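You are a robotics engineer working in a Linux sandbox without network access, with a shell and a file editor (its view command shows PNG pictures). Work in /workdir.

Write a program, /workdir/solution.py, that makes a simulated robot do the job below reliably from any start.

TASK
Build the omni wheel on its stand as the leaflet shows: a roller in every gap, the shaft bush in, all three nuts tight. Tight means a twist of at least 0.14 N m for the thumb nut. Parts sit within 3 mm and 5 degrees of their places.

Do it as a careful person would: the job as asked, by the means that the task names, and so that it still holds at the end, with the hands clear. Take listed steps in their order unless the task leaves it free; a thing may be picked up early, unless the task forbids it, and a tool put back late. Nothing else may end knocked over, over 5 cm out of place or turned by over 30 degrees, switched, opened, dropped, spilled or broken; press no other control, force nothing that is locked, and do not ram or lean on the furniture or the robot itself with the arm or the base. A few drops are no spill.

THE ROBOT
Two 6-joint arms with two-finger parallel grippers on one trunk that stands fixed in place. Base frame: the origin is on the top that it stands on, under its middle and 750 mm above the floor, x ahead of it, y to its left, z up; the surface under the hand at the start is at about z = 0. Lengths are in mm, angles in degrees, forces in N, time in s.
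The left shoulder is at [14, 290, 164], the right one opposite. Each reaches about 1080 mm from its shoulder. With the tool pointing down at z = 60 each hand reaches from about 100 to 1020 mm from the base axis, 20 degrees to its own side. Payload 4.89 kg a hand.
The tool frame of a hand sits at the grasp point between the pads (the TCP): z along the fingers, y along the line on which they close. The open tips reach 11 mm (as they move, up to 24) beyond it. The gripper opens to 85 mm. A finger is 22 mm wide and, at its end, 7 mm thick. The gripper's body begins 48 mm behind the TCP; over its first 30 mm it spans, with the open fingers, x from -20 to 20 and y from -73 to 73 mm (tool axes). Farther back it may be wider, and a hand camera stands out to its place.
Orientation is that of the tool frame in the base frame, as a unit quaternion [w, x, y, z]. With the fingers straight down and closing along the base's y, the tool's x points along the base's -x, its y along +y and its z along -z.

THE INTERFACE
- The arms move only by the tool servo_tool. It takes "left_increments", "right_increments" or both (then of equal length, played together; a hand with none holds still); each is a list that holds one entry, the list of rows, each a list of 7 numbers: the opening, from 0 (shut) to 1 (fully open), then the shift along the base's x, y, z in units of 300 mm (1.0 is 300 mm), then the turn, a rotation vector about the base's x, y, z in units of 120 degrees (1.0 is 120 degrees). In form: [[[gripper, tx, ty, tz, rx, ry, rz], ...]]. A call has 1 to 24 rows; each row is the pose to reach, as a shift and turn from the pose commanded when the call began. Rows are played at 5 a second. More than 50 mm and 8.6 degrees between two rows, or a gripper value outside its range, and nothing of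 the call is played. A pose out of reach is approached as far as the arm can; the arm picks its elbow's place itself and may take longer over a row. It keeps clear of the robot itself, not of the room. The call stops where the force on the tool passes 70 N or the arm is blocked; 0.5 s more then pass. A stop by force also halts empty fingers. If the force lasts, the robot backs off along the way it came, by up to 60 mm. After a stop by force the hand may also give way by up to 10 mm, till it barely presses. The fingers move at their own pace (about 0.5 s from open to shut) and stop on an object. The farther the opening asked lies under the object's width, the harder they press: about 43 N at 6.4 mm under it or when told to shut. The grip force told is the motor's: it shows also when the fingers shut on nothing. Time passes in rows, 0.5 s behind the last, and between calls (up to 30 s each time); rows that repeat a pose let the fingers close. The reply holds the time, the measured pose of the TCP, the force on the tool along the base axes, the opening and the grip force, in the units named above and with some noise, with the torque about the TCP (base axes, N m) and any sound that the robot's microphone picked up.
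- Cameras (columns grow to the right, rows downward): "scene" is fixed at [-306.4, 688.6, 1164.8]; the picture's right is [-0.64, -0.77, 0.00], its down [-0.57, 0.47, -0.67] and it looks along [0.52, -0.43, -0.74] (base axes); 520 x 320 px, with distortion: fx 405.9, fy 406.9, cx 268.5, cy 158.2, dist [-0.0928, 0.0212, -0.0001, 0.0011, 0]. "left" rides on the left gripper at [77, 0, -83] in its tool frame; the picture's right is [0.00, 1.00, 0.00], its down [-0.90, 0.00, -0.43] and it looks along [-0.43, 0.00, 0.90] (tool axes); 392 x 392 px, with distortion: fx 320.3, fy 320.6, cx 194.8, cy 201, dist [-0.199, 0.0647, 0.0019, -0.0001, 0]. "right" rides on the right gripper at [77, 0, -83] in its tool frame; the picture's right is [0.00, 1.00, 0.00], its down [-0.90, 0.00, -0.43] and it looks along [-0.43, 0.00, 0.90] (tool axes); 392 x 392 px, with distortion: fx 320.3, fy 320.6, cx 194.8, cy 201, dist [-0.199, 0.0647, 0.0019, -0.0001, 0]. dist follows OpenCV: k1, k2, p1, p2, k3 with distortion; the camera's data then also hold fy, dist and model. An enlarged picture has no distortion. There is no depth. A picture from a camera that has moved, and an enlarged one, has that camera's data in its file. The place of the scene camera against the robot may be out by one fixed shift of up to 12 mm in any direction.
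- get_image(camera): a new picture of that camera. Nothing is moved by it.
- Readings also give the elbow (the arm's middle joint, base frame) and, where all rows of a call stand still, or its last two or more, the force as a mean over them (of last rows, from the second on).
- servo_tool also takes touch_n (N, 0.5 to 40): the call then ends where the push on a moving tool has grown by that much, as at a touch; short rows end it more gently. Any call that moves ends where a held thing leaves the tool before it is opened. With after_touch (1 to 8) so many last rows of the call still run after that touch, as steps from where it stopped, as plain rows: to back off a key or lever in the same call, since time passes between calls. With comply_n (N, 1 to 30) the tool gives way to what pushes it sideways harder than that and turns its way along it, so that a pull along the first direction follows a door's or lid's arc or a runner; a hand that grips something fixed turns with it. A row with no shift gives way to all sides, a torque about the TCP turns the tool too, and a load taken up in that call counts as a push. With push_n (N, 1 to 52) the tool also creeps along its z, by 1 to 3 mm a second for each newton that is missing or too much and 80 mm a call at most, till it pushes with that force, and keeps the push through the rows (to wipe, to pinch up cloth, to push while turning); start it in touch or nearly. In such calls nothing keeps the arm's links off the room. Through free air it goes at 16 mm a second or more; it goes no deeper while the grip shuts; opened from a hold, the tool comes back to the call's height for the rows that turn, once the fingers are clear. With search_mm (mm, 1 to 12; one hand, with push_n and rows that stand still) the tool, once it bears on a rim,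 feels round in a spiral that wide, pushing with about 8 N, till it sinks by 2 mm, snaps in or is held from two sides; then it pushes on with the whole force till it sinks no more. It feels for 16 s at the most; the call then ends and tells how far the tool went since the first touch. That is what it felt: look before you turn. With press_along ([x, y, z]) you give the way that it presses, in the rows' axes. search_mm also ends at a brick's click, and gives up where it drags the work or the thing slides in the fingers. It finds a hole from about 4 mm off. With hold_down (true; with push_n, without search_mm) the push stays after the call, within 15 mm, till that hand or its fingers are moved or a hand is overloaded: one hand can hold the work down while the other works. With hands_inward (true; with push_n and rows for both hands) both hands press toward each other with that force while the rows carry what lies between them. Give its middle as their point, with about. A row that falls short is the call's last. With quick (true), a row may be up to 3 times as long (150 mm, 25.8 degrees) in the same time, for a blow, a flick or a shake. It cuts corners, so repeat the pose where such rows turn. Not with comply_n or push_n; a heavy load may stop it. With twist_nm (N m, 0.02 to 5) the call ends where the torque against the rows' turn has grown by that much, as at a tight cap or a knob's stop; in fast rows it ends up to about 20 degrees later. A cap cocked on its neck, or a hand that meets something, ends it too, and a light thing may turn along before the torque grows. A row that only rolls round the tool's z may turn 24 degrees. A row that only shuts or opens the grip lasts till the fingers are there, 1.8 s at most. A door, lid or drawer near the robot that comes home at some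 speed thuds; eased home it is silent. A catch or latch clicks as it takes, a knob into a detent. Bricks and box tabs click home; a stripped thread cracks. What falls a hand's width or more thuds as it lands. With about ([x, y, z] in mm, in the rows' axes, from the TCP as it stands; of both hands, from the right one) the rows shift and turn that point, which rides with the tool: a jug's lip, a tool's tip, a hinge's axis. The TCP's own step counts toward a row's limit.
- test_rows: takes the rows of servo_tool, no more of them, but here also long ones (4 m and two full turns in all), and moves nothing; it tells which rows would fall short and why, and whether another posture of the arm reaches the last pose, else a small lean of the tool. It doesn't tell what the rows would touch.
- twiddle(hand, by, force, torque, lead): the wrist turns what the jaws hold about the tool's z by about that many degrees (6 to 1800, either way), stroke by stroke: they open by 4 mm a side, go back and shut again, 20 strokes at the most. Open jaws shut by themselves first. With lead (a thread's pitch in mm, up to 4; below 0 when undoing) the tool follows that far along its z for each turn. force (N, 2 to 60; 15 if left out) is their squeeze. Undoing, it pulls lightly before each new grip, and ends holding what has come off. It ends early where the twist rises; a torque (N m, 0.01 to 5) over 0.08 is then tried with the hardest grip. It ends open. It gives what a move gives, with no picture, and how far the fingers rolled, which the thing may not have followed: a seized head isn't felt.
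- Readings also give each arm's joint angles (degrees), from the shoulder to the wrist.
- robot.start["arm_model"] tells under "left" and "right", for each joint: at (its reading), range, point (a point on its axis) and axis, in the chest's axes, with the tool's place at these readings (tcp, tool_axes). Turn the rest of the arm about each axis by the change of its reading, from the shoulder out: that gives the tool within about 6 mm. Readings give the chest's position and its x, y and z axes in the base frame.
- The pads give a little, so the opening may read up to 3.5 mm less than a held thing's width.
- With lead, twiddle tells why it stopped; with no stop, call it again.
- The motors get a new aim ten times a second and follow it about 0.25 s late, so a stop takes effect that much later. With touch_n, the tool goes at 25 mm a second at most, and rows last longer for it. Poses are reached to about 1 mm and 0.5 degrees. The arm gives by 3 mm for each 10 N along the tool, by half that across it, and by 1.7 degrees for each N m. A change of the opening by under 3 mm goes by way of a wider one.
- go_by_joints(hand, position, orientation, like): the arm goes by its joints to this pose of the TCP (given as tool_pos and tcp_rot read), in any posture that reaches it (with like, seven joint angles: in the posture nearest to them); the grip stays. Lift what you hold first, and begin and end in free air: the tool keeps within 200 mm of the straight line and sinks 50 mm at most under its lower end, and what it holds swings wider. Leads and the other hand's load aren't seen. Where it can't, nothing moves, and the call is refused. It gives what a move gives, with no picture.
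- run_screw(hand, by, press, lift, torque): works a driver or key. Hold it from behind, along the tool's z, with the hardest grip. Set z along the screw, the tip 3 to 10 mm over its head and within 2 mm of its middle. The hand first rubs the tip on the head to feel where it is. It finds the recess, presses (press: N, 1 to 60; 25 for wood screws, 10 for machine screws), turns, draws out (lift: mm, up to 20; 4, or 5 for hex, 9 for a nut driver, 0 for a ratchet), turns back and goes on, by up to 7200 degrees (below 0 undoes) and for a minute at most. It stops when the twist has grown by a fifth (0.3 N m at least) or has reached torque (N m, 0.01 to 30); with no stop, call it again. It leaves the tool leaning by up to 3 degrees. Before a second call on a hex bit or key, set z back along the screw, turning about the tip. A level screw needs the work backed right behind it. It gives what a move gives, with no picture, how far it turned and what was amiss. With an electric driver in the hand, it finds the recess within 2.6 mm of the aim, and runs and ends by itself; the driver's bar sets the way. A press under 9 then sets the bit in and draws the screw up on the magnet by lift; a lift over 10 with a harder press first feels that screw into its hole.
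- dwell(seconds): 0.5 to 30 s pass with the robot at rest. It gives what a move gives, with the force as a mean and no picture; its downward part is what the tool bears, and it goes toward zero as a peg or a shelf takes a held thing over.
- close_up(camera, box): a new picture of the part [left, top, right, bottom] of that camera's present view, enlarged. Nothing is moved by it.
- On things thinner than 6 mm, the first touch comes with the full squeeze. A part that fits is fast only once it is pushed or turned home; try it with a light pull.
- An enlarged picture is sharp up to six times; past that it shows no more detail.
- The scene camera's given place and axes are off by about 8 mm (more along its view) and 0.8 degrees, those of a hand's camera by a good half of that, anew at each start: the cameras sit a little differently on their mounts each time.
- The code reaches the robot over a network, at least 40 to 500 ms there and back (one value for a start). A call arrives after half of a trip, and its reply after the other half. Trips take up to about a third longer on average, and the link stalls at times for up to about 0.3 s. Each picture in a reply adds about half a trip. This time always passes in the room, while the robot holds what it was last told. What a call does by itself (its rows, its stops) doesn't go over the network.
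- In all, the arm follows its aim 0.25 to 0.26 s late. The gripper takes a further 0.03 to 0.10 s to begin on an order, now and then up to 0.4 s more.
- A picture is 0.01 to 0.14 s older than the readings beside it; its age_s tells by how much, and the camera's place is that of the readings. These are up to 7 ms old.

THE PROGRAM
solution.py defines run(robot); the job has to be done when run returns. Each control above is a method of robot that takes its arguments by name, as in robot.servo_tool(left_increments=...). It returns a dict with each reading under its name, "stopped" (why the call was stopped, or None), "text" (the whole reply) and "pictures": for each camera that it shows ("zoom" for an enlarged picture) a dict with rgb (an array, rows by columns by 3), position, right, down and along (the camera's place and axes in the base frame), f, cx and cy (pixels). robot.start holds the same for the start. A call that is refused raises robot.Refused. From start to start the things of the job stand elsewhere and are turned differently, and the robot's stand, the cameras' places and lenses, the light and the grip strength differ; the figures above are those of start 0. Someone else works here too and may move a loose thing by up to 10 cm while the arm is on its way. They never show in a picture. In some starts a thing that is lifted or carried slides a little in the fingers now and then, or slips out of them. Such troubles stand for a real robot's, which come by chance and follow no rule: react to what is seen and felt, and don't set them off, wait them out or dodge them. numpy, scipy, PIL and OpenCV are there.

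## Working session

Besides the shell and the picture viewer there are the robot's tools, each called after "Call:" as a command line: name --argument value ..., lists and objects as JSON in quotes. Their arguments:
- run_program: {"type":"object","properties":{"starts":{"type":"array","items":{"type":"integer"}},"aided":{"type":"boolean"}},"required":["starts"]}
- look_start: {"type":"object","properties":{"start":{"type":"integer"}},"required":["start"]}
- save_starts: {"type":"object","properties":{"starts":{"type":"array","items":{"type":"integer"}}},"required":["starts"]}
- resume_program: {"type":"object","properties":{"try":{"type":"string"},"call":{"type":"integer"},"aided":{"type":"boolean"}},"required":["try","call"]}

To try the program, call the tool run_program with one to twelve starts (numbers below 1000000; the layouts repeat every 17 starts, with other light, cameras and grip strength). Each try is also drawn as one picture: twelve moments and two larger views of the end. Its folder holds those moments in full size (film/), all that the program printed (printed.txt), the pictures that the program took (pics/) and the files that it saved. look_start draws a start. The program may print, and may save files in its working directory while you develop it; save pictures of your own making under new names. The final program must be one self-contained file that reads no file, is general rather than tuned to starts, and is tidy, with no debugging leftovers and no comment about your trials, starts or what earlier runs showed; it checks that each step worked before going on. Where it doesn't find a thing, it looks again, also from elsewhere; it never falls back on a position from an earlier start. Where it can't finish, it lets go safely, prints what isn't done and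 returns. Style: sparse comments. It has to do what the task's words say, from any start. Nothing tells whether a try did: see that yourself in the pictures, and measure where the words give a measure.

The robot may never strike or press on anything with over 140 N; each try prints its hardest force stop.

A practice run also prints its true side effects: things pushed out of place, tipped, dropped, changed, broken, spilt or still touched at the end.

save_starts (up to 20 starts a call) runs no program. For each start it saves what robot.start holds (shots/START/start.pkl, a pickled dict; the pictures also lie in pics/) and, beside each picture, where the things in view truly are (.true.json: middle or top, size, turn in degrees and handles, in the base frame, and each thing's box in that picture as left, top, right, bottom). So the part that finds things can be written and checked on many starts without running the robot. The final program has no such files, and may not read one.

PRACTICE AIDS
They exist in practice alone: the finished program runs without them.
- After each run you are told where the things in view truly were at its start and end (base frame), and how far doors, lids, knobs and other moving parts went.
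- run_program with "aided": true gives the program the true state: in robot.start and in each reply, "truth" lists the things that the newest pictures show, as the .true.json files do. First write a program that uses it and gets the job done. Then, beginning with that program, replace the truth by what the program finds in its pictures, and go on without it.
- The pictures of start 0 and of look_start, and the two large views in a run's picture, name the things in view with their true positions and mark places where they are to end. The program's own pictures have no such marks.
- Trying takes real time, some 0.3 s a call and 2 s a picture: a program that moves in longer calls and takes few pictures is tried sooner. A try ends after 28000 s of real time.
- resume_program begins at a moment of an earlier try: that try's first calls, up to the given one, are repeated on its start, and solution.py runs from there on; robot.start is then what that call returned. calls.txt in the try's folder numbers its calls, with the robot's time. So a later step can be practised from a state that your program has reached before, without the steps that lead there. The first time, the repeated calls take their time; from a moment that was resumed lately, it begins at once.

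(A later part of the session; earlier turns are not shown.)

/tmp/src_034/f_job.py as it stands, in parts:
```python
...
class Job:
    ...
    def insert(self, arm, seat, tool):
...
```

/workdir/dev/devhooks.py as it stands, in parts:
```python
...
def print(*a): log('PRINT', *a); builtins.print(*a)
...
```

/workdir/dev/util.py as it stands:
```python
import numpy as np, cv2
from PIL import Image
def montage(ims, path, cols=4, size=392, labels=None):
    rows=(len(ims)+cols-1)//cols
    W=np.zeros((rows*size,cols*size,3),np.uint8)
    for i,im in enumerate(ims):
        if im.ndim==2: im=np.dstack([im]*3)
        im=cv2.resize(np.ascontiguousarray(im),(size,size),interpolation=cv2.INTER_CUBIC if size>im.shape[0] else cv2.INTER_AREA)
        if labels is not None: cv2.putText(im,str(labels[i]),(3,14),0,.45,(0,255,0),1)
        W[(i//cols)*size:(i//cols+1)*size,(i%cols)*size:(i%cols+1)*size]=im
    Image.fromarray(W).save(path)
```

```bash
cd /workdir; sed -n 1330,1592p solution.py
```

```text
                return step()
            except (Again, self.robot.Refused) as trouble:
                print(f'{item.shape.name}: {trouble}; trying again')
                if isinstance(trouble, Lost):
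                    item.pose, item.place = None, trouble.place
                self.empty_hands(item)
        raise Failed(f'the {item.shape.name} could not be fitted')

    def withdraw(self):
        """Lets go and takes both hands away from the work."""
        self.table.refresh()
        for arm in self.arms:
            try:
                if arm.opening < arm.width - 1.5:
                    self.release(arm)
                arm.park()
            except (Again, self.robot.Refused) as trouble:
                print(f'the {arm.side} arm is not parked: {trouble}')

    def seat(self, shape):
        """Where the next part of this shape belongs."""
        stand, built = self.scout.stand, self.table.built
        top = [item for item in built if not isinstance(item.shape, Round)][-1]
        count = sum(item.shape is shape for item in built)
        level = rise(top.pose[2, 3] - FLANGE_TOP) @ stand
        if shape is ROLLER:
            gap = top.pose @ spin(top.shape.first_gap + 60 * count)
            return unrolled(shape, gap @ frame((ROLLER_CIRCLE, 0, -ROLLER_SINK), (90, 0, 0)))
        if shape is NUT:
            return level @ frame(STUDS[count] + NUT.half * UP)
        return level @ rise(12 - BUSH.half if shape is BUSH else shape.thickness)

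    def install(self, item, seat):
        """Brings the item to its seat, by way of other places if it lies awkwardly."""
        for _ in range(9):
            arm = self.scout.locate(item)
            if self.at_seat(item, seat) or self.bring(arm, item, seat):
                break
        else:
            raise Failed(f'the {item.shape.name} lies where it cannot be gripped')
        item.pose, item.place = seat, seat[:3, 3]
        if item.shape is BUSH:
            self.press(arm, at(seat, (0, 0, BUSH.half)))
        if item.shape is NUT:
            self.run_down(arm, seat)
            self.tighten(arm, seat)
        self.check_seated(arm, item, seat)

    def at_seat(self, item, seat):
        """Whether the item is seated, or lacks only being pushed or screwed down."""
        over = np.clip((item.pose - seat)[2, 3], 0, {BUSH: 15, NUT: 8}.get(item.shape, 0))
        off, turned = misfit(item.shape, item.pose, rise(over) @ seat)
        return off < (5 if item.shape is NUT else 2.2) and turned < (20 if item.shape is NUT else 4)

    def bring(self, arm, item, seat):
        """Takes the item one move nearer to its seat; tells whether it is there now."""
        plan = self.plan(arm, item, seat, grasps(item.shape))
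        if plan is None:
            self.scout.look_round(arm, item)
            plan = self.plan(arm, item, seat, [*grasps(item.shape), *rough_grasps(item)])
        if plan is None:
            self.shove(arm, item)
            return False
        grasp, goal, tool = plan
        self.pick(arm, item, grasp)
        if goal is seat:
            self.insert(arm, seat, tool)
        else:
            self.set_down(arm, item, goal, tool)
        return goal is seat

    # planning

    def plan(self, arm, item, seat, choice):
        """A grasp, a goal for the item and the tool's pose there. The goal is the seat or a place to grip it anew."""
        @functools.cache
        def reachable(grasp):
            tool = item.pose @ grasp.tool
            return arm.route(tool @ rise(-30), [tool, rise(25) @ tool]) is not None

        holds = self.holds(arm, choice, item.pose, -15)
        for goal in self.goals(arm, item, seat) if holds else ():
            for grasp, tool in self.puts(arm, item.shape, holds, goal, goal is seat):
                if reachable(grasp):
                    return grasp, goal, tool
        return None

    def holds(self, arm, choice, pose, ease):
        """Those of the grasps with which a part in this pose can be taken, as (cost, grasp), best first."""
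        found = []
        for grasp in choice:
            tool = pose @ grasp.tool
            if lean_of(tool) < 52 and arm.ease(tool) > ease and all(
                    self.table.clearance(tool @ rise(-back), grasp.width + extra) > -0.3
                    for back in (0, 12, 30) for extra in (0, 12)):
                cramped = self.table.headroom(tool, grasp.width + 12) < 0
                tries = sum(same_hold(tool, other) for other in self.tried)
                found.append((grasp.cost + arm.effort(tool) + 15 * cramped + 25 * max(0, tries - 1), grasp))
        return sorted(found, key=lambda hold: hold[0])

    def puts(self, arm, shape, holds, goal, mounting):
        """The holds that can put the part at the goal, as (grasp, the tool's pose there), best first."""
        def options():
            for cost, grasp in holds:
                for same in shape.alike if grasp.mounts or not mounting else ():
                    tool = goal @ same @ grasp.tool
                    if lean_of(tool) < (5 if shape is ROLLER and mounting else 47) and arm.ease(tool) > 5:
                        yield cost + arm.effort(tool), grasp, tool

        for _, grasp, tool in sorted(itertools.islice(options(), 700), key=lambda option: option[0]):
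            if mounting or self.table.clearance(tool, grasp.width + 6) > 0:
                yield grasp, tool

    def goals(self, arm, item, seat):
        """The seat, then resting poses that are one move away from it, then those that are two, and so on."""
        yield seat
        goals = [seat]
        rests = ((rest, self.holds(arm, grasps(item.shape), rise(-2.5) @ rest, 15)) for rest in self.rests(arm, item))
        while goals:
            near, far = [], []
            for rest, holds in rests:
                if any(put for goal in goals for put in self.puts(arm, item.shape, holds, goal, goal is seat)):
                    near.append(rest)
                    yield rest
                else:
                    far.append((rest, holds))
            goals, rests = near[:4], far

    def rests(self, arm, item):
        """Poses at a few free places in which the item can be put down, the most useful first."""
        shape = item.shape
        spots = [(3 * min(room, 60) + 2 * min(room_above, 170) - norm(place - item.place), frame(place))
                 for place, room, room_above in self.table.free_spots()
                 if room > max(30, shape.radius + 10) and arm.ease(tool_pose(place + 30 * UP, 0)) > 40
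                 and arm.sign * (place[1] - self.scout.stand[1, 3] - 100) > 30]
        for _, spot in distinct_finds(spots, 70)[:4]:
            yaws = arm.heading(spot @ DOWN) - arm.sign * np.array([20, 60, -20, 100, -60, 140, -120])
            attitudes = [spin(yaw) @ frame(turn=(0, 90, 0)) for yaw in yaws]
            if shape is not ROLLER:
                attitudes = shape.level[::5] if isinstance(shape, Plate) else [UPRIGHT, *attitudes, INVERTED]
            for attitude in attitudes:
                rest = rise(3 - shape.lowest(attitude)) @ spot @ attitude
                if max(misfit(shape, item.pose, rest)) > 30:
                    yield rest

    # handling

    def pick(self, arm, item, grasp):
        shape = item.shape
        arm.opening = grasp.width + 12
        arm.reach(item.pose @ grasp.tool @ rise(-30))
        view = arm.photograph(item.place, shape.radius + 10)
        pose, score = fit([view], shape, item.pose, 2, (2, 2, 0.3, 2, 2, 2), others=self.table.around(item.place, 20))
        if score < 0.8 * SURE or distance(pose, item.pose) > 3:
            raise Again('it has been moved')
        item.pose = nudged(item.pose, (pose - item.pose)[:3, 3])
        tool = item.pose @ grasp.tool
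        self.tried.append(tool)
        arm.move(tool @ rise(-20))
        if arm.move(tool, pace=5, touch_n=6) and distance(arm.pose, tool) > 2:
            arm.move(tool @ rise(-30))
            raise Again('the fingers met something')
        arm.grip(grasp.width - 1, 1)
        arm.grip(grasp.width - 9, 2)
        if abs(arm.width - grasp.width) > 3:
            arm.grip(grasp.width + 12)
            arm.move(tool @ rise(-30))
            raise Again('the fingers missed it')
        arm.load, arm.source = Item(shape, inv(arm.pose) @ item.pose), tool
        arm.lift(25)

    def measure_load(self, arm):
        """Finds how the load sits in the fingers, where it may have slid."""
        shape = arm.load.shape
        view = arm.photograph((arm.pose @ arm.load.pose)[:3, 3], shape.radius + 10)
        expected = view.tool @ arm.load.pose
        best = fit([view], shape, expected, 2, (2, 2, 0.03, 0.5, 0.5, 0.5), view.pose)
        if best[1] < 0.65 or distance(best[0], expected) > 2:
            pads = rise(tip_reach(arm.width) - 3)
            for turn, x, z in itertools.product((0, 12, -12), (0, 5, -5), (0, 4, -4, 8)):
                guess = view.tool @ pads @ frame((x, 0, z), (0, turn, 0)) @ inv(pads) @ arm.load.pose
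                found = fit([view], shape, guess, 2.5, (4, 1, 4, 1, 8, 1), view.tool)
                best = max(best, found, key=lambda result: result[1] - 0.008 * sum(misfit(shape, result[0], expected)))
        if best[1] < SURE:
            raise Again('it does not show in the fingers')
        arm.load.pose = inv(view.tool) @ best[0]

    def lower(self, arm, goal, tool, entry, slack):
        """Lowers the load to the goal, feeling for the way in at the height entry above it."""
        arm.reach(rise(entry + 12) @ aligned(tool, arm.load, goal))
        for offset in np.vstack([np.zeros((2, 3)), ring((0, 0, 0), 1.2, 6)[:, :3]]):
            self.measure_load(arm)
            tool = frame(offset) @ aligned(tool, arm.load, goal)
            stop = rise(np.clip(0.7 - self.table.finger_room(tool, arm.width + 6), 0, 8)) @ tool
            arm.move(rise(entry + 4) @ tool)
            if not arm.move(stop, pace=3, touch_n=6) or arm.pose[2, 3] - tool[2, 3] < slack:
                return
            arm.move(rise(entry + 8) @ tool, pace=14)
        raise Again('it does not go in')

    def release(self, arm, gap=7):
        arm.grip(arm.width + gap)
        arm.move(arm.aim @ rise(-12), rise(25) @ arm.aim @ rise(-12), pace=14)

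    def insert(self, arm, seat, tool):
        shape = arm.load.shape
        if shape is NUT:
            return self.start_nut(arm, seat, tool)
        if shape is ROLLER:
            self.lower(arm, seat, tool, 16, 3.5)
        elif shape is BUSH:
            self.lower(arm, seat, tool, 60, 12)
        else:
            self.lower(arm, seat, tool, STUD_TOP - seat[2, 3] + shape.thickness, 8)
        return self.release(arm)

    def press(self, arm, place):
        """Pushes down on a place with shut fingers."""
        tool = tool_pose(place + tip_reach(0) * UP, arm.yaw)
        arm.reach(rise(25) @ tool)
        arm.grip(0)
        arm.move(rise(-8) @ tool, pace=3, touch_n=15)
        arm.move(rise(35) @ tool, pace=14)
        arm.grip(50)

    def shove(self, arm, item):
        """Pushes an item that cannot be gripped toward free room with shut fingers."""
        table, points, options = self.table, at(item.pose, item.shape.skin[::7]), []
        low, high = table.room(points[:, 2].min() + 4), table.room(60)
        leans = np.vstack([np.zeros(3), ring((0, 0, 0), 25, 6)[:, :3]])
        for way in ring((0, 0, 0), 1, 24, -7.5, 352.5)[:, :3]:
            if min(table.above(points + along * way, table.heights) for along in range(14, 45, 4)) < -3:
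                continue
            behind, goal = ((points - item.place) @ way).min() - 15, item.place + 35 * way
            cell = table.cells(goal)
            room = min(low[cell], 40) + 0.5 * min(high[cell], 110) + min(arm.ease(tool_pose(goal, 0)), 20)
            for turn, lean in itertools.product(range(0, 360, 90), leans):
                tool = frame(item.place, lean) @ tool_pose(tip_reach(0) * UP, heading_of(way) + turn)
                path = [frame((behind + along) * way) @ tool for along in range(0, 41, 8)]
                lift = max(0, 1 - min(table.clearance(pose, 0) for pose in path + [path[0] @ rise(-40)]))
                bite = points[:, 2].max() - item.place[2] - lift
                if bite > 2 and min(arm.ease(path[0]), arm.ease(path[-1])) > -10:
                    cost = arm.effort(path[-1]) - room - 3 * min(bite, 6)
                    options.append((cost, rise(lift) @ path[0], rise(lift) @ path[-1]))
        for _, start, end in sorted(options, key=lambda option: option[0])[:20]:
            arm.opening = 0
            if arm.go(start @ rise(-40), [start, end]):
                if not arm.move(start, pace=5, touch_n=4):
                    arm.move(end, pace=4, touch_n=6)
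                item.pose, item.place = None, item.place + 0.8 * (arm.pose - start)[:3, 3]
                arm.move(arm.aim @ rise(-40))
                return
        raise Again('it can be neither gripped nor pushed')

    def set_down(self, arm, item, goal, tool):
        arm.reach(rise(20) @ aligned(tool, arm.load, goal))
        self.measure_load(arm)
        tool = aligned(tool, arm.load, goal)
        arm.move(rise(8) @ tool)
        arm.move(rise(-4) @ tool, pace=2, touch_n=2)
        item.pose, item.place = goal, goal[:3, 3]
        self.release(arm, 12)
```

```bash
cd /workdir; ls runs/035_start119/pics/*.png | wc -l; ls runs/035_start119/pics/*.png | xargs -n1 basename | tail -75 | tr '\n' ' '; head -c 600 runs/035_start119/calls.txt; echo; cat dev/lib.py | head -60
```

```text
208
515_zoom.png 520_zoom.png 523_zoom.png 526_zoom.png 529_zoom.png 534_zoom.png 543_zoom.png 547_zoom.png 551_zoom.png 555_zoom.png 559_zoom.png 565_zoom.png 568_zoom.png 571_zoom.png 574_zoom.png 578_zoom.png 586_zoom.png 590_zoom.png 595_zoom.png 600_zoom.png 603_zoom.png 606_zoom.png 609_zoom.png 613_zoom.png 621_zoom.png 625_zoom.png 631_zoom.png 634_zoom.png 637_zoom.png 640_zoom.png 643_zoom.png 646_zoom.png 649_zoom.png 652_zoom.png 655_zoom.png 658_zoom.png 661_zoom.png 664_zoom.png 668_zoom.png 677_zoom.png 682_zoom.png 685_zoom.png 688_zoom.png 691_zoom.png 695_zoom.png 703_zoom.png 709_zoom.png 712_zoom.png 715_zoom.png 718_zoom.png 726_zoom.png 734_zoom.png 746_zoom.png 749_zoom.png 752_zoom.png 755_zoom.png 759_zoom.png 767_zoom.png 798_zoom.png 803_zoom.png 807_zoom.png 837_zoom.png 842_zoom.png 845_zoom.png 875_zoom.png 880_zoom.png 883_zoom.png 913_zoom.png 934_zoom.png 937_zoom.png 940_zoom.png 943_zoom.png 947_zoom.png 955_zoom.png 986_zoom.png 1 0.1 s test_rows
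2 2.4 s servo_tool
3 4.6 s servo_tool
4 4.7 s get_image
5 6.6 s servo_tool
6 6.7 s get_image
7 8.7 s servo_tool
8 8.9 s get_image
9 10.7 s servo_tool
10 10.8 s get_image
11 12.9 s servo_tool
12 13.0 s get_image
13 14.9 s servo_tool
14 15.0 s get_image
15 15.3 s test_rows
16 17.1 s servo_tool
17 20.3 s servo_tool
18 20.4 s get_image
19 22.3 s servo_tool
20 22.4 s get_image
21 24.5 s servo_tool
22 24.6 s get_image
23 26.4 s servo_tool
24 26.6 s get_image
25 28.6 s servo_tool
26 28.7 s get_image
27 30.6 s servo_tool
28 30.7 s get_image
29 34.8 s test_rows
30 40.2 s servo_tool
31
import glob,os
_d=os.path.dirname(os.path.abspath(__file__))
for _f in sorted(glob.glob(_d+'/src/*.py')): exec(compile(open(_f).read(),_f,'exec'))
import pickle,time
from util import *
np.set_printoptions(precision=2,suppress=True,linewidth=200)
class Cam:
    def __init__(s): s.error=np.eye(4); s.camera_shift=np.zeros(3); s.white=np.array([180.,180,180])
def overlay(v,shape,pose,im=None,col=(0,255,0),others=()):
    im=np.clip(v.image,0,255).astype('u1').copy() if im is None else im
    P,_,w=seen_edges(shape,pose,v.eye,others); P=P[v.shows(P)]
    for u in v.project(P): cv2.circle(im,tuple((u*8).astype(int).tolist()),6,col,-1,cv2.LINE_AA,3)
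    return im
def desc(T): return f"{T[:3,3].round(2)} tilt {tilt_of(T):.1f} ax {heading_of(T[:3,2]):.0f} yaw {heading_of(T[:3,0]):.1f}"
def load(run):
    out={}
    with open(f'{_d}/../runs/{run}/views.pkl','rb') as f:
        while True:
            try: r=pickle.load(f)
            except EOFError: break
            r['pic']['rgb']=cv2.imdecode(r['pic']['rgb'],1); c=Cam(); c.error=r['error']; c.white=r['white']; c.camera_shift=r.get('shift',np.zeros(3))
            v=View(r['pic'],c,r['width']); v.r=r; v.n=r['n']; v.rgb=r['pic']['rgb']; out[r['n']]=v
    return out
def ov(r):
    L,T=pickle.load(open(f'/tmp/ov{r}.pkl','rb')); O=[]
    for pic,e,w,s,wd in L:
        c=Cam(); c.error,c.white,c.camera_shift=e,w,s; v=View(pic,c,wd); v.rgb=pic['rgb']; O.append(v)
    return O,T
SH={s.name:s for s in (STAND,BLUE,GREY,ORANGE,WHITE,ROLLER,BUSH,NUT)}
def fits(run):
    out=[]
    with open(f'{_d}/../runs/{run}/fits.pkl','rb') as f:
        while True:
            try: out.append(pickle.load(f))
            except EOFError: return out
import zlib
def state(run,k):
    """table and calibrated overview views of a run"""
    st=pickle.loads(zlib.decompress(open(f'{_d}/../runs/{run}/state{k}.z','rb').read())); t=Table()
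    def items(L):
        out=[]
        for d in L: i=Item(None,None); vars(i).update(d); i.shape=SH[d['shape']]; out.append(i)
        return out
    t.loose,t.built,t.floor,t.clutter=items(st['loose']),items(st['built']),st['floor'],st['clutter']; t.refresh()
    V=load(run)
    for v in V.values():
        a=st['arms'][v.r['hand']=='right']; v.camera.error,v.camera.white,v.camera.camera_shift=a['error'],a['white'],a['camera_shift']
    return t,V,[V[k] for k in sorted(V)[:12]],st
```

```bash
cd /workdir/dev; cat > /tmp/m.py <<'E'
import sys; sys.path.insert(0,'/workdir/dev')
from lib import *
import inspect
print(inspect.getsource(montage))
fs=sorted(glob.glob('/workdir/runs/035_start119/pics/*.png'))[-30:]
ims=[cv2.imread(f)[:,:,::-1] for f in fs]
montage(ims,'/tmp/m119.png',6,260,[os.path.basename(f)[:3] for f in fs])
E
python3 /tmp/m.py; sed -n 700,830p ../runs/035_start119/calls.txt | awk '{printf "%s:%s:%s ", $1,$2,substr($4,1,5)}'
```

```text
def montage(ims, path, cols=4, size=392, labels=None):
    rows=(len(ims)+cols-1)//cols
    W=np.zeros((rows*size,cols*size,3),np.uint8)
    for i,im in enumerate(ims):
        if im.ndim==2: im=np.dstack([im]*3)
        im=cv2.resize(np.ascontiguousarray(im),(size,size),interpolation=cv2.INTER_CUBIC if size>im.shape[0] else cv2.INTER_AREA)
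        if labels is not None: cv2.putText(im,str(labels[i]),(3,14),0,.45,(0,255,0),1)
        W[(i//cols)*size:(i//cols+1)*size,(i%cols)*size:(i%cols+1)*size]=im
    Image.fromarray(W).save(path)

700:871.8:servo 701:871.9:close 702:872.1:test_ 703:873.9:servo 704:874.0:close 705:875.6:test_ 706:875.7:test_ 707:880.1:servo 708:880.2:close 709:881.4:servo 710:883.4:servo 711:884.4:servo 712:885.6:servo 713:887.1:servo 714:887.2:test_ 715:890.8:servo 716:890.9:close 717:892.1:servo 718:894.0:servo 719:898.4:servo 720:899.9:servo 721:900.9:servo 722:902.2:servo 723:905.8:servo 724:906.8:servo 725:908.1:servo 726:909.1:servo 727:910.1:servo 728:911.2:servo 729:912.5:servo 730:913.5:servo 731:914.7:servo 732:916.1:servo 733:919.8:servo 734:920.8:servo 735:924.6:servo 736:925.7:servo 737:929.3:servo 738:930.3:servo 739:933.9:servo 740:935.0:servo 741:938.6:servo 742:939.6:servo 743:943.3:servo 744:944.3:servo 745:947.9:servo 746:948.0:close 747:949.4:servo 748:951.2:servo 749:951.4:test_ 750:953.2:servo 751:953.3:close 752:953.5:test_ 753:955.4:servo 754:955.5:close 755:958.1:servo 756:958.2:test_ 757:963.2:servo 758:965.1:servo 759:965.9:servo 760:968.1:servo 761:969.1:servo 762:972.8:servo 763:973.8:servo 764:977.4:servo 765:978.4:servo 766:982.0:servo 767:983.5:servo 768:987.1:servo 769:988.2:servo 770:991.8:servo 771:992.6:servo 772:996.2:servo 773:997.3:servo 774:1001.7:servo 775:1003.1:servo 776:1006.7:servo 777:1007.8:servo 778:1012.2:servo 779:1013.6:servo 780:1017.2:servo 781:1018.3:servo 782:1022.3:servo 783:1022.4:close 784:1023.8:servo 785:1025.6:servo 786:1025.8:test_ 787:1027.6:servo 788:1027.8:close 789:1028.0:test_ 790:1029.8:servo 791:1029.9:close 792:1032.5:servo 793:1032.7:test_ 794:1037.7:servo 795:1039.5:servo 796:1040.3:servo 797:1042.5:servo 798:1044.2:servo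 799:1049.1:servo 800:1050.1:servo 801:1053.7:servo 802:1054.8:servo 803:1059.2:servo 804:1060.2:servo 805:1063.8:servo 806:1064.9:servo 807:1069.3:servo 808:1070.3:servo 809:1074.2:servo 810:1075.2:servo 811:1078.8:servo 812:1080.3:servo 813:1083.9:servo 814:1084.9:servo 815:1089.8:servo 816:1091.1:servo 817:1094.7:servo 818:1095.8:servo 819:1100.2:servo 820:1100.3:close 821:1102.3:servo 822:1104.1:servo 823:1104.3:test_ 824:1106.2:servo 825:1106.3:close 826:1106.5:test_ 827:1108.4:servo 828:1108.5:close 829:1111.0:servo 830:1111.1:test_ 
```

View /tmp/m119.png

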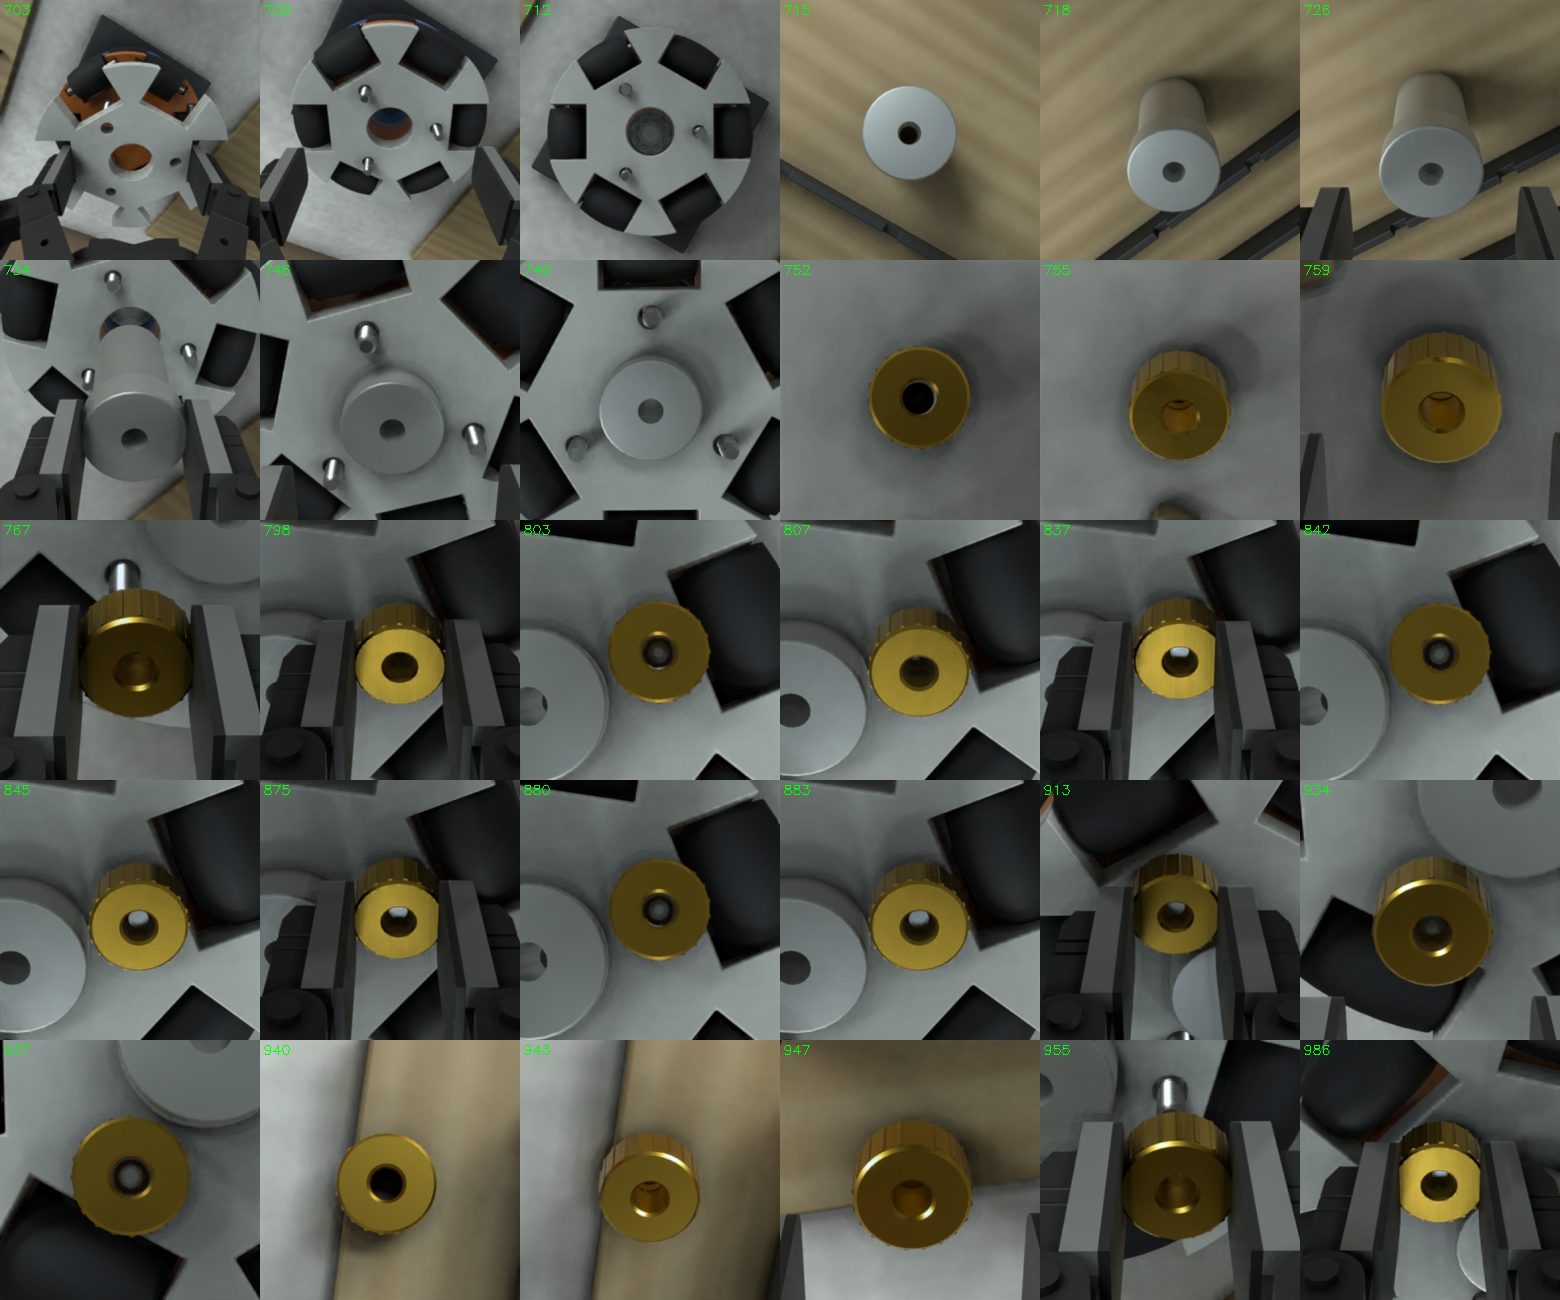

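```bash
cd /workdir/dev; sed -n 1,400p src/c_vision.py
```

```text
# ---------------------------------------------------------------- seeing

CAMERA = frame((77, 0, -83), (0, -25.5, 0)) @ spin(90)
CLIPPED = 240
SIGHT_STEPS = np.array([0.7, 1.5, 2.5, 4, 6, 9, 12, 16, 20, 25, 31, 38, 46, 55])


def tip_reach(width):
    """How far the finger tips stand beyond the TCP at this opening."""
    return np.sqrt(57.15 ** 2 - (width / 2 - 4.9) ** 2) - 33.1


def finger_boxes(width):
    """Boxes in the tool frame round the pad, its back and the links of the finger on the +y side."""
    tip, y = tip_reach(width), width / 2
    return np.array([[(-11, y, tip - 38), (11, y + 7.5, tip)],
                     [(-9, y + 7, tip - 38), (9, y + 14, tip - 6)],
                     [(-19.5, y + 1, tip - 55), (19.5, y + 33, tip - 37)]])


class View:
    """One picture of a hand camera."""

    def __init__(self, picture, camera, width):
        self.camera, self.width = camera, width
        self.image = cv2.GaussianBlur(np.asarray(picture['rgb'], np.float32), (0, 0), 0.8)
        self.told = frame(picture['position'])
        axes = np.array([picture['right'], picture['down'], picture['along']]).T
        self.told[:3, :3] = Rotation.from_matrix(axes).as_matrix()
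        self.focal = np.array([picture['f'], picture.get('fy', picture['f'])])
        self.centre = np.array([picture['cx'], picture['cy']])
        self.distortion = picture.get('dist', np.zeros(5))

    @property
    def pose(self):
        return frame(self.camera.camera_shift) @ self.told @ self.camera.error

    @property
    def tool(self):
        return frame(self.camera.camera_shift) @ self.told @ inv(CAMERA)

    @property
    def eye(self):
        return self.pose[:3, 3]

    def project(self, points):
        return self.pixels(at(inv(self.pose), points))

    def pixels(self, local):
        x, y = np.moveaxis(local[..., :2] / np.maximum(local[..., 2:], 1), -1, 0)
        k1, k2, p1, p2, k3 = self.distortion
        r2 = np.minimum(x * x + y * y, 1.5)
        scale = 1 + r2 * (k1 + r2 * (k2 + r2 * k3))
        bent = np.stack([x * scale + 2 * p1 * x * y + p2 * (r2 + 2 * x * x),
                         y * scale + 2 * p2 * x * y + p1 * (r2 + 2 * y * y)], -1)
        return bent * self.focal + self.centre

    def sample(self, points, image=None):
        """The picture's values at a two-dimensional array of points."""
        return cv2.remap(self.image if image is None else image, self.project(points).astype(np.float32), None,
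                         cv2.INTER_LINEAR, borderMode=cv2.BORDER_REPLICATE)

    def tint(self, values):
        """Red, green and blue as shares of the table's, which in a washed-out picture is brighter than it shows."""
        if self.camera.white.min() > CLIPPED:
            values = values * (0.45 + 0.2 * ramp(values, 215, 255))
        return np.moveaxis((values + 4) / (self.camera.white + 4), -1, 0)

    def shows(self, points):
        """Which points lie in the picture and not behind the fingers."""
        pixels = self.project(points)
        shown = ((pixels > 3) & (pixels < np.array(self.image.shape[1::-1]) - 4)).all(-1)
        to_tool = inv(self.tool)
        eye = at(to_tool, self.eye)
        rays = at(to_tool, points) - eye + 1e-9
        for box in finger_boxes(self.width) + np.array([(-0.8, -0.3, 0), (0.8, 1, 0.8)]):
            for side in (1, -1):
                a, b = [(corner * (1, side, 1) - eye) / rays for corner in box]
                enter, leave = np.minimum(a, b).max(-1), np.maximum(a, b).min(-1)
                shown &= (enter > leave) | (enter > 1) | (leave < 0)
        return shown


def seen_edges(shape, pose, eye, others=()):
    """Points on the edges that show from the eye, the directions across them, and their weights."""
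    local_eye = at(inv(pose), eye)
    edges = shape.outline(local_eye)
    points = edges[:, :3]
    sight = unit(local_eye - points)
    across = np.cross(edges[:, 3:], sight)
    way = points[:, None] + SIGHT_STEPS[:, None] * sight[:, None]
    open_to_eye = shape.depth(way).max(1) < 0.2
    for other, other_pose in others:
        open_to_eye &= other.depth(at(inv(other_pose) @ pose, way[:, 1:])).max(1) < -0.2
    crease = shape.depth(points - 1.5 * sight) > 0.1
    weight = norm(across, axis=1) * np.where(crease, 0.5, 1) * open_to_eye
    keep = weight > 0.12
    return at(pose, points[keep]), unit(across[keep]) @ pose[:3, :3].T, weight[keep]


def match_edges(view, shape, pose, reach, others=()):
    """For each edge point: the offset of the nearest edge in the picture, and how distinct that is."""
    eye = view.eye
    points, across, weight = seen_edges(shape, pose, eye, others)
    shown = view.shows(points)
    points, across, weight = points[shown], across[shown], weight[shown]
    if not len(points):
        return points, across, weight, weight, weight
    weight = weight * np.where(view.sample(points[None])[0].min(1) > CLIPPED, 0.25, 1)
    pixel = norm(pose[:3, 3] - eye) / view.focal[0]
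    step = max(reach / 10, 0.35 * pixel)
    offsets = np.arange(-11, 12) * step
    half = max(step, 1.2 * pixel)
    along = np.cross(across, unit(points - eye)) * 1.5 * pixel
    change = 0
    for slide, side in itertools.product((-1, 0, 1), (-1, 1)):
        probes = (points + slide * along)[:, None] + (offsets + side * half)[:, None] * across[:, None]
        change = change + side * np.sqrt(view.sample(probes) + 8)
    size = norm(change, axis=2)
    distinct = size ** 2 / (size ** 2 + 1.5 ** 2)
    peak = (size[:, 1:-1] >= size[:, 2:]) & (size[:, 1:-1] > size[:, :-2])
    merit = peak * (distinct * size ** 0.25)[:, 1:-1] * np.exp(-(offsets[1:-1] / reach) ** 2)
    row, best = np.arange(len(points)), merit.argmax(1) + 1
    before, top, after = size[row, best - 1], size[row, best], size[row, best + 1]
    fine = np.clip(0.5 * (after - before) / np.maximum(2 * top - before - after, 1e-6), -1, 1)
    return points, across, weight, offsets[best] + fine * step, distinct[row, best] * peak[row, best - 1]


def edge_equations(view, shape, pose, reach, others=()):
    """Weighted linear equations for a small move of the part (six columns) and of the camera (six more)."""
    points, across, weight, offset, distinct = match_edges(view, shape, pose, reach, others)
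    gain = np.sqrt(weight * distinct / (1 + (offset / (0.4 * reach)) ** 2)) / max(0.5, 0.5 * reach)
    axes = view.pose[:3, :3]
    columns = np.hstack([across, np.radians(np.cross(points - pose[:3, 3], across)),
                         -across @ axes, -np.radians(np.cross(points - view.eye, across)) @ axes])
    return columns * gain[:, None], offset * gain


def agreement(view, shape, pose, others=()):
    """From 0 to 1: how well the picture bears out this pose of the part."""
    _, _, weight, offset, distinct = match_edges(view, shape, pose, 0.8, others)
    if weight.sum() < 8:
        return 0.0
    slack = max(0.45, 0.8 * norm(pose[:3, 3] - view.eye) / view.focal[0])
    edges = (weight * distinct * np.exp(-0.5 * (offset / slack) ** 2)).sum() / weight.sum()
    spots = at(pose, shape.spots)
    spots = spots[view.shows(spots)]
    colour = shape.colour(*view.tint(view.sample(spots[None]))).mean() if len(spots) else 1
    return edges * min(1, 0.2 + 1.2 * colour)


def fit(views, shape, guess, reach=3.0, slack=(10, 10, 10, 20, 20, 20), axes=UPRIGHT, others=()):
    """The pose near the guess that suits the pictures best, and its lowest agreement.

    slack tells how far the guess may be off, in shift and turn along the axes.
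    """
    pose, stiffness = guess, np.diag(1 / np.array(slack, float)) @ np.kron(np.eye(2), axes[:3, :3].T)
    for reach in np.geomspace(reach, 0.6, 7).repeat([2, 1, 1, 1, 1, 1, 2]):
        parts = [edge_equations(view, shape, pose, reach, others) for view in views]
        gone = np.r_[pose[:3, 3] - guess[:3, 3], turn_of(pose @ inv(guess))]
        step = np.linalg.lstsq(np.vstack([a[:, :6] for a, _ in parts] + [stiffness]),
                               np.concatenate([b for _, b in parts] + [-stiffness @ gone]), rcond=None)[0]
        pose = nudged(pose, step[:3], step[3:])
    return pose, min(agreement(view, shape, pose, others) for view in views)


def fit_with_camera(views, shape, pose, reach):
    """Like fit, but also finds how the camera sits on its mount."""
    camera = views[0].camera
    stiffness = np.hstack([np.zeros((6, 6)), np.diag([0.1] * 3 + [0.5] * 3)])
    for reach in np.geomspace(reach, 0.7, 14):
        parts = [edge_equations(view, shape, pose, reach) for view in views]
        gone = np.r_[np.zeros(6), camera.error[:3, 3], turn_of(camera.error)]
        step = np.linalg.lstsq(np.vstack([a for a, _ in parts] + [stiffness]),
                               np.concatenate([b for _, b in parts] + [-stiffness @ gone]), rcond=None)[0]
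        pose = nudged(pose, step[:3], step[3:6])
        camera.error = camera.error @ frame(step[6:9], step[9:])
    return pose, np.median([agreement(view, shape, pose) for view in views])


class Patch:
    """A part of a picture, redrawn square to the line of sight, in which outlines are looked for."""

    def __init__(self, view, shape, places):
        self.shape, self.eye, self.middle = shape, view.eye, places.mean(0)
        self.axes = frame(turn=swing(UP, self.eye - self.middle))[:3, :3]
        self.margin = int(1.15 * shape.radius / shape.grain) + 2
        cells = self.cells(places)
        spread = np.abs(cells).max()
        self.places = tuple((cells + spread).T)
        steps = np.arange(-spread - self.margin, spread + self.margin + 1) * shape.grain
        values = view.sample(self.middle + lattice(steps, steps) @ self.axes[:, :2].T)
        self.colour = shape.colour(*view.tint(values)).astype(np.float32)
        smooth = cv2.GaussianBlur(np.sqrt(values + 8), (0, 0), 0.7)
        du, dv = np.gradient(smooth, axis=(0, 1))
        uu, vv, uv = (du * du).sum(2), (dv * dv).sum(2), (du * dv).sum(2)
        power = uu + vv
        self.field = np.dstack([uu - vv, 2 * uv]) / (0.5 * power + 0.5 * cv2.dilate(power, None) + 0.03)[..., None]

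    def cells(self, points):
        local = (points - self.eye) @ self.axes
        return np.rint(local[:, :2] / -local[:, 2:] * norm(self.eye - self.middle) / self.shape.grain).astype(int)

    def scores(self, attitude):
        pose = frame(self.middle) @ attitude
        points, across, weight = seen_edges(self.shape, pose, self.eye)
        u, v = unit(across @ self.axes[:, :2]).T
        template = np.zeros((2 * self.margin + 1, 2 * self.margin + 1, 2), np.float32)
        cells = np.clip(self.cells(points) + self.margin, 0, 2 * self.margin)
        np.add.at(template, tuple(cells.T), np.stack([u * u - v * v, 2 * u * v], 1) * (weight / weight.sum())[:, None])
        edges = cv2.matchTemplate(self.field, template, cv2.TM_CCORR)
        spots = np.clip(self.cells(at(pose, self.shape.spots)) + self.margin, 0, 2 * self.margin)
        colour = np.mean([self.colour[a:a + len(edges), b:b + len(edges)] for a, b in spots], 0)
        return (edges * ramp(colour, 0.25, 0.85))[self.places]


def search(views, shape, middle, spread, heights, attitudes, count):
    """The likeliest poses of a part within spread of the middle, as (score, pose), best first."""
    steps = np.arange(-spread, spread + 0.1, shape.grain)
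    grid = lattice(middle[0] + steps, middle[1] + steps, heights)
    places = grid.reshape(-1, 3)
    coarse = grid[::4, ::4, len(heights) // 2]
    patches, shown = [], []
    for view in views:
        mask = view.shows(coarse)
        if mask.any():
            patches.append(Patch(view, shape, places))
            shown.append(mask.repeat(4, 0).repeat(4, 1)[:len(steps), :len(steps)].repeat(len(heights)))
    if not any(cv2.blur(patch.colour, (9, 9)).max() > 0.4 for patch in patches):
        return []
    share = np.array(shown) / np.maximum(np.sum(shown, 0), min(1.3, len(views)))
    found = []
    for attitude in attitudes:
        scores = sum(part * patch.scores(attitude) for part, patch in zip(share, patches)).reshape(grid.shape[:3])
        flat = scores.max(2).astype(np.float32)
        for i, j in np.argwhere((flat >= cv2.dilate(flat, np.ones((13, 13), np.uint8))) & (flat > 0.12)):
            found.append((flat[i, j], grid[i, j, scores[i, j].argmax()], attitude))
    found.sort(key=lambda entry: -entry[0])
    return [(score, frame(place) @ attitude) for score, place, attitude in found[:count]]


def distinct_finds(found, apart):
    kept = []
    for score, pose in sorted(found, key=lambda entry: -entry[0]):
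        if all(norm(pose[:2, 3] - other[:2, 3]) > apart for _, other in kept):
            kept.append((score, pose))
    return kept


def sweep(views, shape, area, highest=8):
    """Where in the area (x0, x1, y0, y1) such parts seem to rest on things up to that high, as (score, pose)."""
    spread, lifts = 65 * shape.grain ** 0.5, np.arange(0, highest + 1, 4)
    xs, ys = [np.linspace(low + spread, high - spread, int(np.ceil((high - low) / (2 * spread))))
              for low, high in (area[:2], area[2:])]
    found = []
    for attitudes, height in shape.rests:
        finds = [find for middle in itertools.product(xs, ys)
                 for find in search(nearest_views(views, middle), shape, middle, spread, height + lifts, attitudes, 80)]
        found += distinct_finds(finds, shape.apart)
    return sorted(found, key=lambda entry: -entry[0])


def nearest_views(views, place):
    return sorted(views, key=lambda view: norm(view.eye[:2] - place[:2]))[:3]


def recognise(views, shape, finds, others=()):
    """Refines the best of the finds that differ from each other; returns the best pose and its agreement."""
    def refined(guess):
        if isinstance(shape, Plate):
            guess, _ = fit(views, shape, guess, 5, others=others)
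        pose, score = fit(views, shape, guess, others=others)
        if shape.marks:
            score = min(score, 0.1 + max(agreement(view, shape.marks, pose, others) for view in views))
        known = any(other is shape and distance(pose, place) < 0.8 * shape.radius for other, place in others)
        return pose, score * (not known)

    guesses = []
    for _, pose in finds:
        if len(guesses) < 8 and all(distance(pose, other) > 6 or norm(turn_of(pose @ inv(other))) > 22
                                    for other in guesses):
            guesses.append(pose)
    pose, score = max([(None, 0), *map(refined, guesses)], key=lambda result: result[1])
    least = 0.2
    while least < score < 0.6:  # a shadow or a highlight may have been taken for an edge
        least = score + 0.02
        guesses = [nudged(pose, shift) for shift in lattice(*3 * [(-5, 0, 5)]).reshape(-1, 3)]
        pose, score = max([(pose, score), *map(refined, guesses)], key=lambda result: result[1])
    return pose, score
```

```bash
cd /workdir; sed -n 1285,1336p solution.py; cat runs/035_start119/pics/798_zoom.json; grep -n "^NUT\|^BUSH\|^ROLLER\|^SURE" -A3 solution.py
```

```text
        """Measures the item's pose from near; returns the arm that saw it."""
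        self.table.refresh(item)
        self.poor_views = []
        for guess, spread in self.guesses(item):
            with contextlib.suppress(Again):
                pose, score, arm = self.examine(item.shape, guess, spread)
                if spread > NEAR and score > 0.3:
                    pose, score, arm = self.examine(item.shape, pose, NEAR)
                if score > SURE:
                    item.pose, item.place = unrolled(item.shape, pose), pose[:3, 3]
                    self.table.refresh(item)
                    return arm
        raise Failed(f'no {item.shape.name} was found')

    def look_round(self, arm, item):
        """Finds out better how high the clutter near the item is."""
        self.table.carve(self.survey(arm, item.place, 220, (0, 25, 25)))
        self.table.refresh(item)


# ---------------------------------------------------------------- the job

class Job:
    def __init__(self, robot):
        self.robot, self.table = robot, Table()
        self.arms = left, right = [Arm(robot, side, self.table) for side in ('left', 'right')]
        left.other, right.other = right, left
        self.scout = Scout(self.arms, self.table)
        self.tried = []

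    def build(self):
        self.scout.begin()
        for shape in ORDER[len(self.table.built) - 1:]:
            item, seat = next(item for item in self.table.loose if item.shape is shape), self.seat(shape)
            self.persist(item, lambda: self.install(item, seat))
            self.table.loose.remove(item)
            self.table.built.append(item)
            self.table.refresh()
        for nut in self.table.built[-3:-1]:
            self.persist(nut, lambda: self.tighten(self.scout.arm_for(nut.place), nut.pose))

    def persist(self, item, step):
        self.tried = []
        for _ in range(14):
            try:
                return step()
            except (Again, self.robot.Refused) as trouble:
                print(f'{item.shape.name}: {trouble}; trying again')
                if isinstance(trouble, Lost):
                    item.pose, item.place = None, trouble.place
                self.empty_hands(item)
        raise Failed(f'the {item.shape.name} could not be fitted')
{"position": [337.6, 71.5, 207.3], "right": [0.9271, -0.3747, -0.0019], "down": [-0.3378, -0.838, 0.4286], "along": [-0.1622, -0.3967, -0.9035], "f": 971.5, "cx": 198.4, "cy": 83.4, "age_s": 0.036}134:ROLLER_CIRCLE = 50.0
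135:ROLLER_SINK = 3.0
136-STUDS = [at(spin(120 * k), (STUD_CIRCLE, 0, 0)) for k in range(3)]
137-
138-
--
328:ROLLER = Round('roller', dark, 1.0, 24.0,
329-               sections=[(-22, 2.5, -15, 2.5), (-15, 10, -9, 11.3), (-9, 11.3, -3, 11.95), (-3, 11.95, 3, 11.95),
330-                         (3, 11.95, 9, 11.3), (9, 11.3, 15, 10), (15, 2.5, 22, 2.5)],
331-               rings=[(-22, 2.3), (-15, 10), (15, 10), (22, 2.3)],
--
334:ROLLER.alike = Round.alike + [INVERTED @ turn for turn in Round.alike]
335:BUSH = Round('bush', steel, 1.1, 32.0,
336-             sections=[(-31, 13.65, 19, 13.65), (19, 16, 31, 16)],
337-             rings=[(-30, 13.65), (19, 16), (30.8, 15.9), (31, 4), (-31, 4)],
338-             spots=np.vstack([ring((0, 0, z), 9, 4)[:, :3] for z in (-18, 4, 25)]),
--
340:BUSH.marks = Marks(BUSH, [ring((0, 0, z), 4, 32) for z in (31, -31)], BUSH.edges)
341:NUT = Round('nut', brass, 0.7, 20.0,
342-            sections=[(-7.5, 7, -3.5, 7), (-3.5, 10, 7.5, 10)],
343-            rings=[(-7.3, 6.9), (-3.1, 10.1), (6.9, 10), (7.5, 9.4), (7.5, 3.9), (-7.5, 3.7)],
344-            spots=ring((0, 0, 2), 6.5, 6)[:, :3],
--
1143:SURE = 0.45
1144-NEAR = 10
1145-TIGHT = 0.14
1146-
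```

```bash
cd /workdir/dev; grep -n "^def brass" -B45 -A8 src/b_shapes.py; grep -n "white" src/*.py; sed -n '/^class Scout/,/def locate/p' src/*.py
```

```text
1-# ---------------------------------------------------------------- the parts' shapes and colours
2-
3-STUD_CIRCLE = 28.0
4-STUD_TOP = 96.0
5-FLANGE_TOP = 34.0
6-ROLLER_CIRCLE = 50.0
7-ROLLER_SINK = 3.0
8-STUDS = [at(spin(120 * k), (STUD_CIRCLE, 0, 0)) for k in range(3)]
9-
10-
11-def ramp(value, low, high):
12-    return np.clip((value - low) / (high - low), 0, 1)
13-
14-
15-def blue(r, g, b):
16-    return ramp(b / r, 1.3, 1.7)
17-
18-
19-def orange(r, g, b):
20-    return ramp(r / b, 1.6, 1.95)
21-
22-
23:def brass(r, g, b):
24-    return ramp(g / b, 1.6, 2.0) * ramp(r / g, 1.65, 1.45)
25-
26-
27-def neutral(r, g, b):
28-    return ramp(np.abs(np.log(r / b)), 0.4, 0.22)
29-
30-
31-def pale(r, g, b):
src/a_geometry.py:1:"""Builds the omni wheel: blue carrier, rollers, grey cover, orange carrier, rollers, white cover, bush, nuts.
src/b_shapes.py:198:WHITE = Plate('white cover', pale, 10, 0, False)
src/c_vision.py:65:        if self.camera.white.min() > CLIPPED:
src/c_vision.py:67:        return np.moveaxis((values + 4) / (self.camera.white + 4), -1, 0)
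src/e_arm.py:38:        self.error, self.white = np.eye(4), np.full(3, 180.0)
src/f_job.py:10:def table_white(views):
src/f_job.py:42:            arm.white = table_white(views)
class Scout:
    """Looks for the stand and the parts, and keeps the table's map.

    poor_views are those in which the part in question was hidden or glared; their sides are avoided.
    """

    def __init__(self, arms, table):
        self.arms, self.table = arms, table
        self.views, self.poor_views, self.stand = [], [], None

    def arm_for(self, place):
        """The arm that serves this place; the other one gets out of the way."""
        arm, other = self.arms if place[1] > self.stand[1, 3] + 100 else self.arms[::-1]
        other.park()
        return arm

    def overview(self, rows=(290, 460), columns=(40, 240, 450)):
        self.views = []
        for arm, other in itertools.permutations(self.arms):
            other.park()
            views = []
            for index, y in enumerate(columns):
                for x in rows[::(-1) ** (index + 1)]:
                    lookout = view_pose((x, arm.sign * y - 25, 0), 450, 0, 0)
                    arm.move(rise(max(0, 330 - arm.aim[2, 3])) @ arm.aim, lookout)
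                    views.append(arm.photograph())
            arm.white = table_white(views)
            self.views += views

    def begin(self):
        for rows in ((290, 460), (210, 380), (250, 420)):
            with contextlib.suppress(Again):
                self.overview(rows)
                for _, guess in sweep(self.views, STAND, (150, 550, -200, 200))[:1]:
                    stands = [self.calibrate(arm, guess) for arm in self.arms]
                    return self.map_table(stands)
        raise Failed('the stand was not found')

    def calibrate(self, arm, guess):
        """Finds the camera's true place on the hand, and the stand's pose, from views all round the stand."""
        middle, views, shifts = guess[:3, 3], [], []
        heading = arm.heading(tool_pose(middle, 0))
        for yaw, pitch, reach in ((-135, 25, 320), (-60, 42, 300), (0, 25, 250), (135, 25, 320), (60, 42, 300),
                                  (0, 0, 330)):
            if arm.go(view_pose(middle, reach, heading + yaw, pitch)):
                views.append(arm.photograph(middle, 98))
                arm.play([arm.aim])
                shifts.append((views[-1].tool - arm.pose)[:3, 3])
        arm.park()
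        for reach in (20, 10, 30) if len(views) > 2 else ():
            arm.error = frame()
            stand, _ = fit_with_camera(views, STAND, guess, reach)
            stand = max((stand @ spin(yaw) for yaw in (0, 90, 180, 270)),
                        key=lambda pose: sum(agreement(view, STAND, pose) for view in views))
            stand, score = fit_with_camera(views, STAND, stand, 2)
            if score > 0.55:
                arm.shift(np.median(shifts, 0), 0)
                return stand
        arm.error = frame()
        raise Again('the stand does not show clearly')

    def map_table(self, stands):
        self.stand = levelled(np.mean(stands, 0))
        self.stand[2, 3] = FLANGE_TOP
        for arm, stand in zip(self.arms, stands):
            arm.shift(*2 * [(self.stand - stand)[:3, 3]])
        self.table.built.append(Item(STAND, self.stand))
        self.table.chart(self.views)
        for shape in (BLUE, ORANGE, WHITE, GREY, NUT, ROLLER, BUSH):
            y = self.stand[1, 3]
            side = (y - 60, AREA[3]) if isinstance(shape, Plate) else (AREA[2], y + 130)
            poses = self.spot(shape, self.views, AREA[:2] + side) + [None] * ORDER.count(shape)
            self.table.loose += [Item(shape, pose) for pose in poses[:ORDER.count(shape)]]
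            self.table.refresh()

    def spot(self, shape, views, area, highest=8):
        """Poses of such parts that are not yet in the map, likeliest first."""
        finds = [find for find in sweep(views, shape, area, highest) if self.table.overlap(shape, find[1]) < 0.25]
        ranked = []
        for score, pose in finds[:80]:
            near = [view for view in nearest_views(views, pose[:, 3])
                    if view.shows(at(pose, shape.edges[:, :3])).mean() > 0.7]
            if near:
                pose, _ = fit(near, shape, pose, 2, (3, 3, 3, 3, 3, 9))
                for part in filter(None, (shape, shape.marks)):
                    score += max(0.15, np.mean([agreement(view, part, pose) for view in near]))
                ranked.append((score - self.table.overlap(shape, pose), pose))
        return [pose for _, pose in distinct_finds(ranked, shape.apart)]

    def survey(self, arm, place, radius, pitches=(0, 25)):
        views = []
        for pitch in pitches:
            views.append(arm.look(place, radius, pitch, self.poor_views + views[-1:]))
        return views

    def examine(self, shape, guess, spread):
        """Looks for a part near the guess from two sides; returns its pose, the agreement and the arm that looked."""
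        place, heights = guess[:3, 3], guess[2, 3] + np.arange(-12, 13, 3)
        if spread > NEAR:
            heights = np.arange(8, 122 if norm((place - self.stand[:3, 3])[:2]) < 150 else 62, 4)
            place = np.r_[place[:2], heights.mean()]
        arm = self.arm_for(place)
        views = self.survey(arm, place, shape.radius + spread + 4)
        finds = [(1, guess)] + search(views, shape, place, spread, heights, shape.attitudes, 400)
        finds = (find for find in finds if self.table.overlap(shape, find[1]) < 0.4)
        others = self.table.around(place, shape.radius + 1.5 * spread)
        pose, score = recognise(views, shape, finds, others)
        if score > 0:
            poor = [view for view in views if agreement(view, shape, pose, others) <= SURE]
            self.poor_views = (self.poor_views + poor)[-2:] if len(poor) == 1 else self.poor_views
        return pose, score, arm

    def guesses(self, item):
        """Poses near which the item may lie, each with a spread, from its last place to all over the table."""
        if item.pose is not None:
            yield item.pose, NEAR
        if item.place is not None:
            place = item.place * (1, 1, 0) + 20 * UP
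            yield frame(place), 45
            with contextlib.suppress(Again):
                views = self.survey(self.arm_for(place), place, 200)
                for pose in self.spot(item.shape, views, place[:2].repeat(2) + (-160, 160, -160, 160), 24)[:2]:
                    yield pose, 30
        for rows, columns, count in (((290, 460), (40, 240, 450), 4), ((210, 370, 520), (10, 160, 340, 520), 10)):
            self.overview(rows, columns)
            for pose in self.spot(item.shape, self.views, AREA, 24)[:count]:
                yield pose, 30
            for place in at(self.stand, ring((0, 0, 0), 60, 4)[:, :3]):
                yield frame(place), 50

    def locate(self, item):
```

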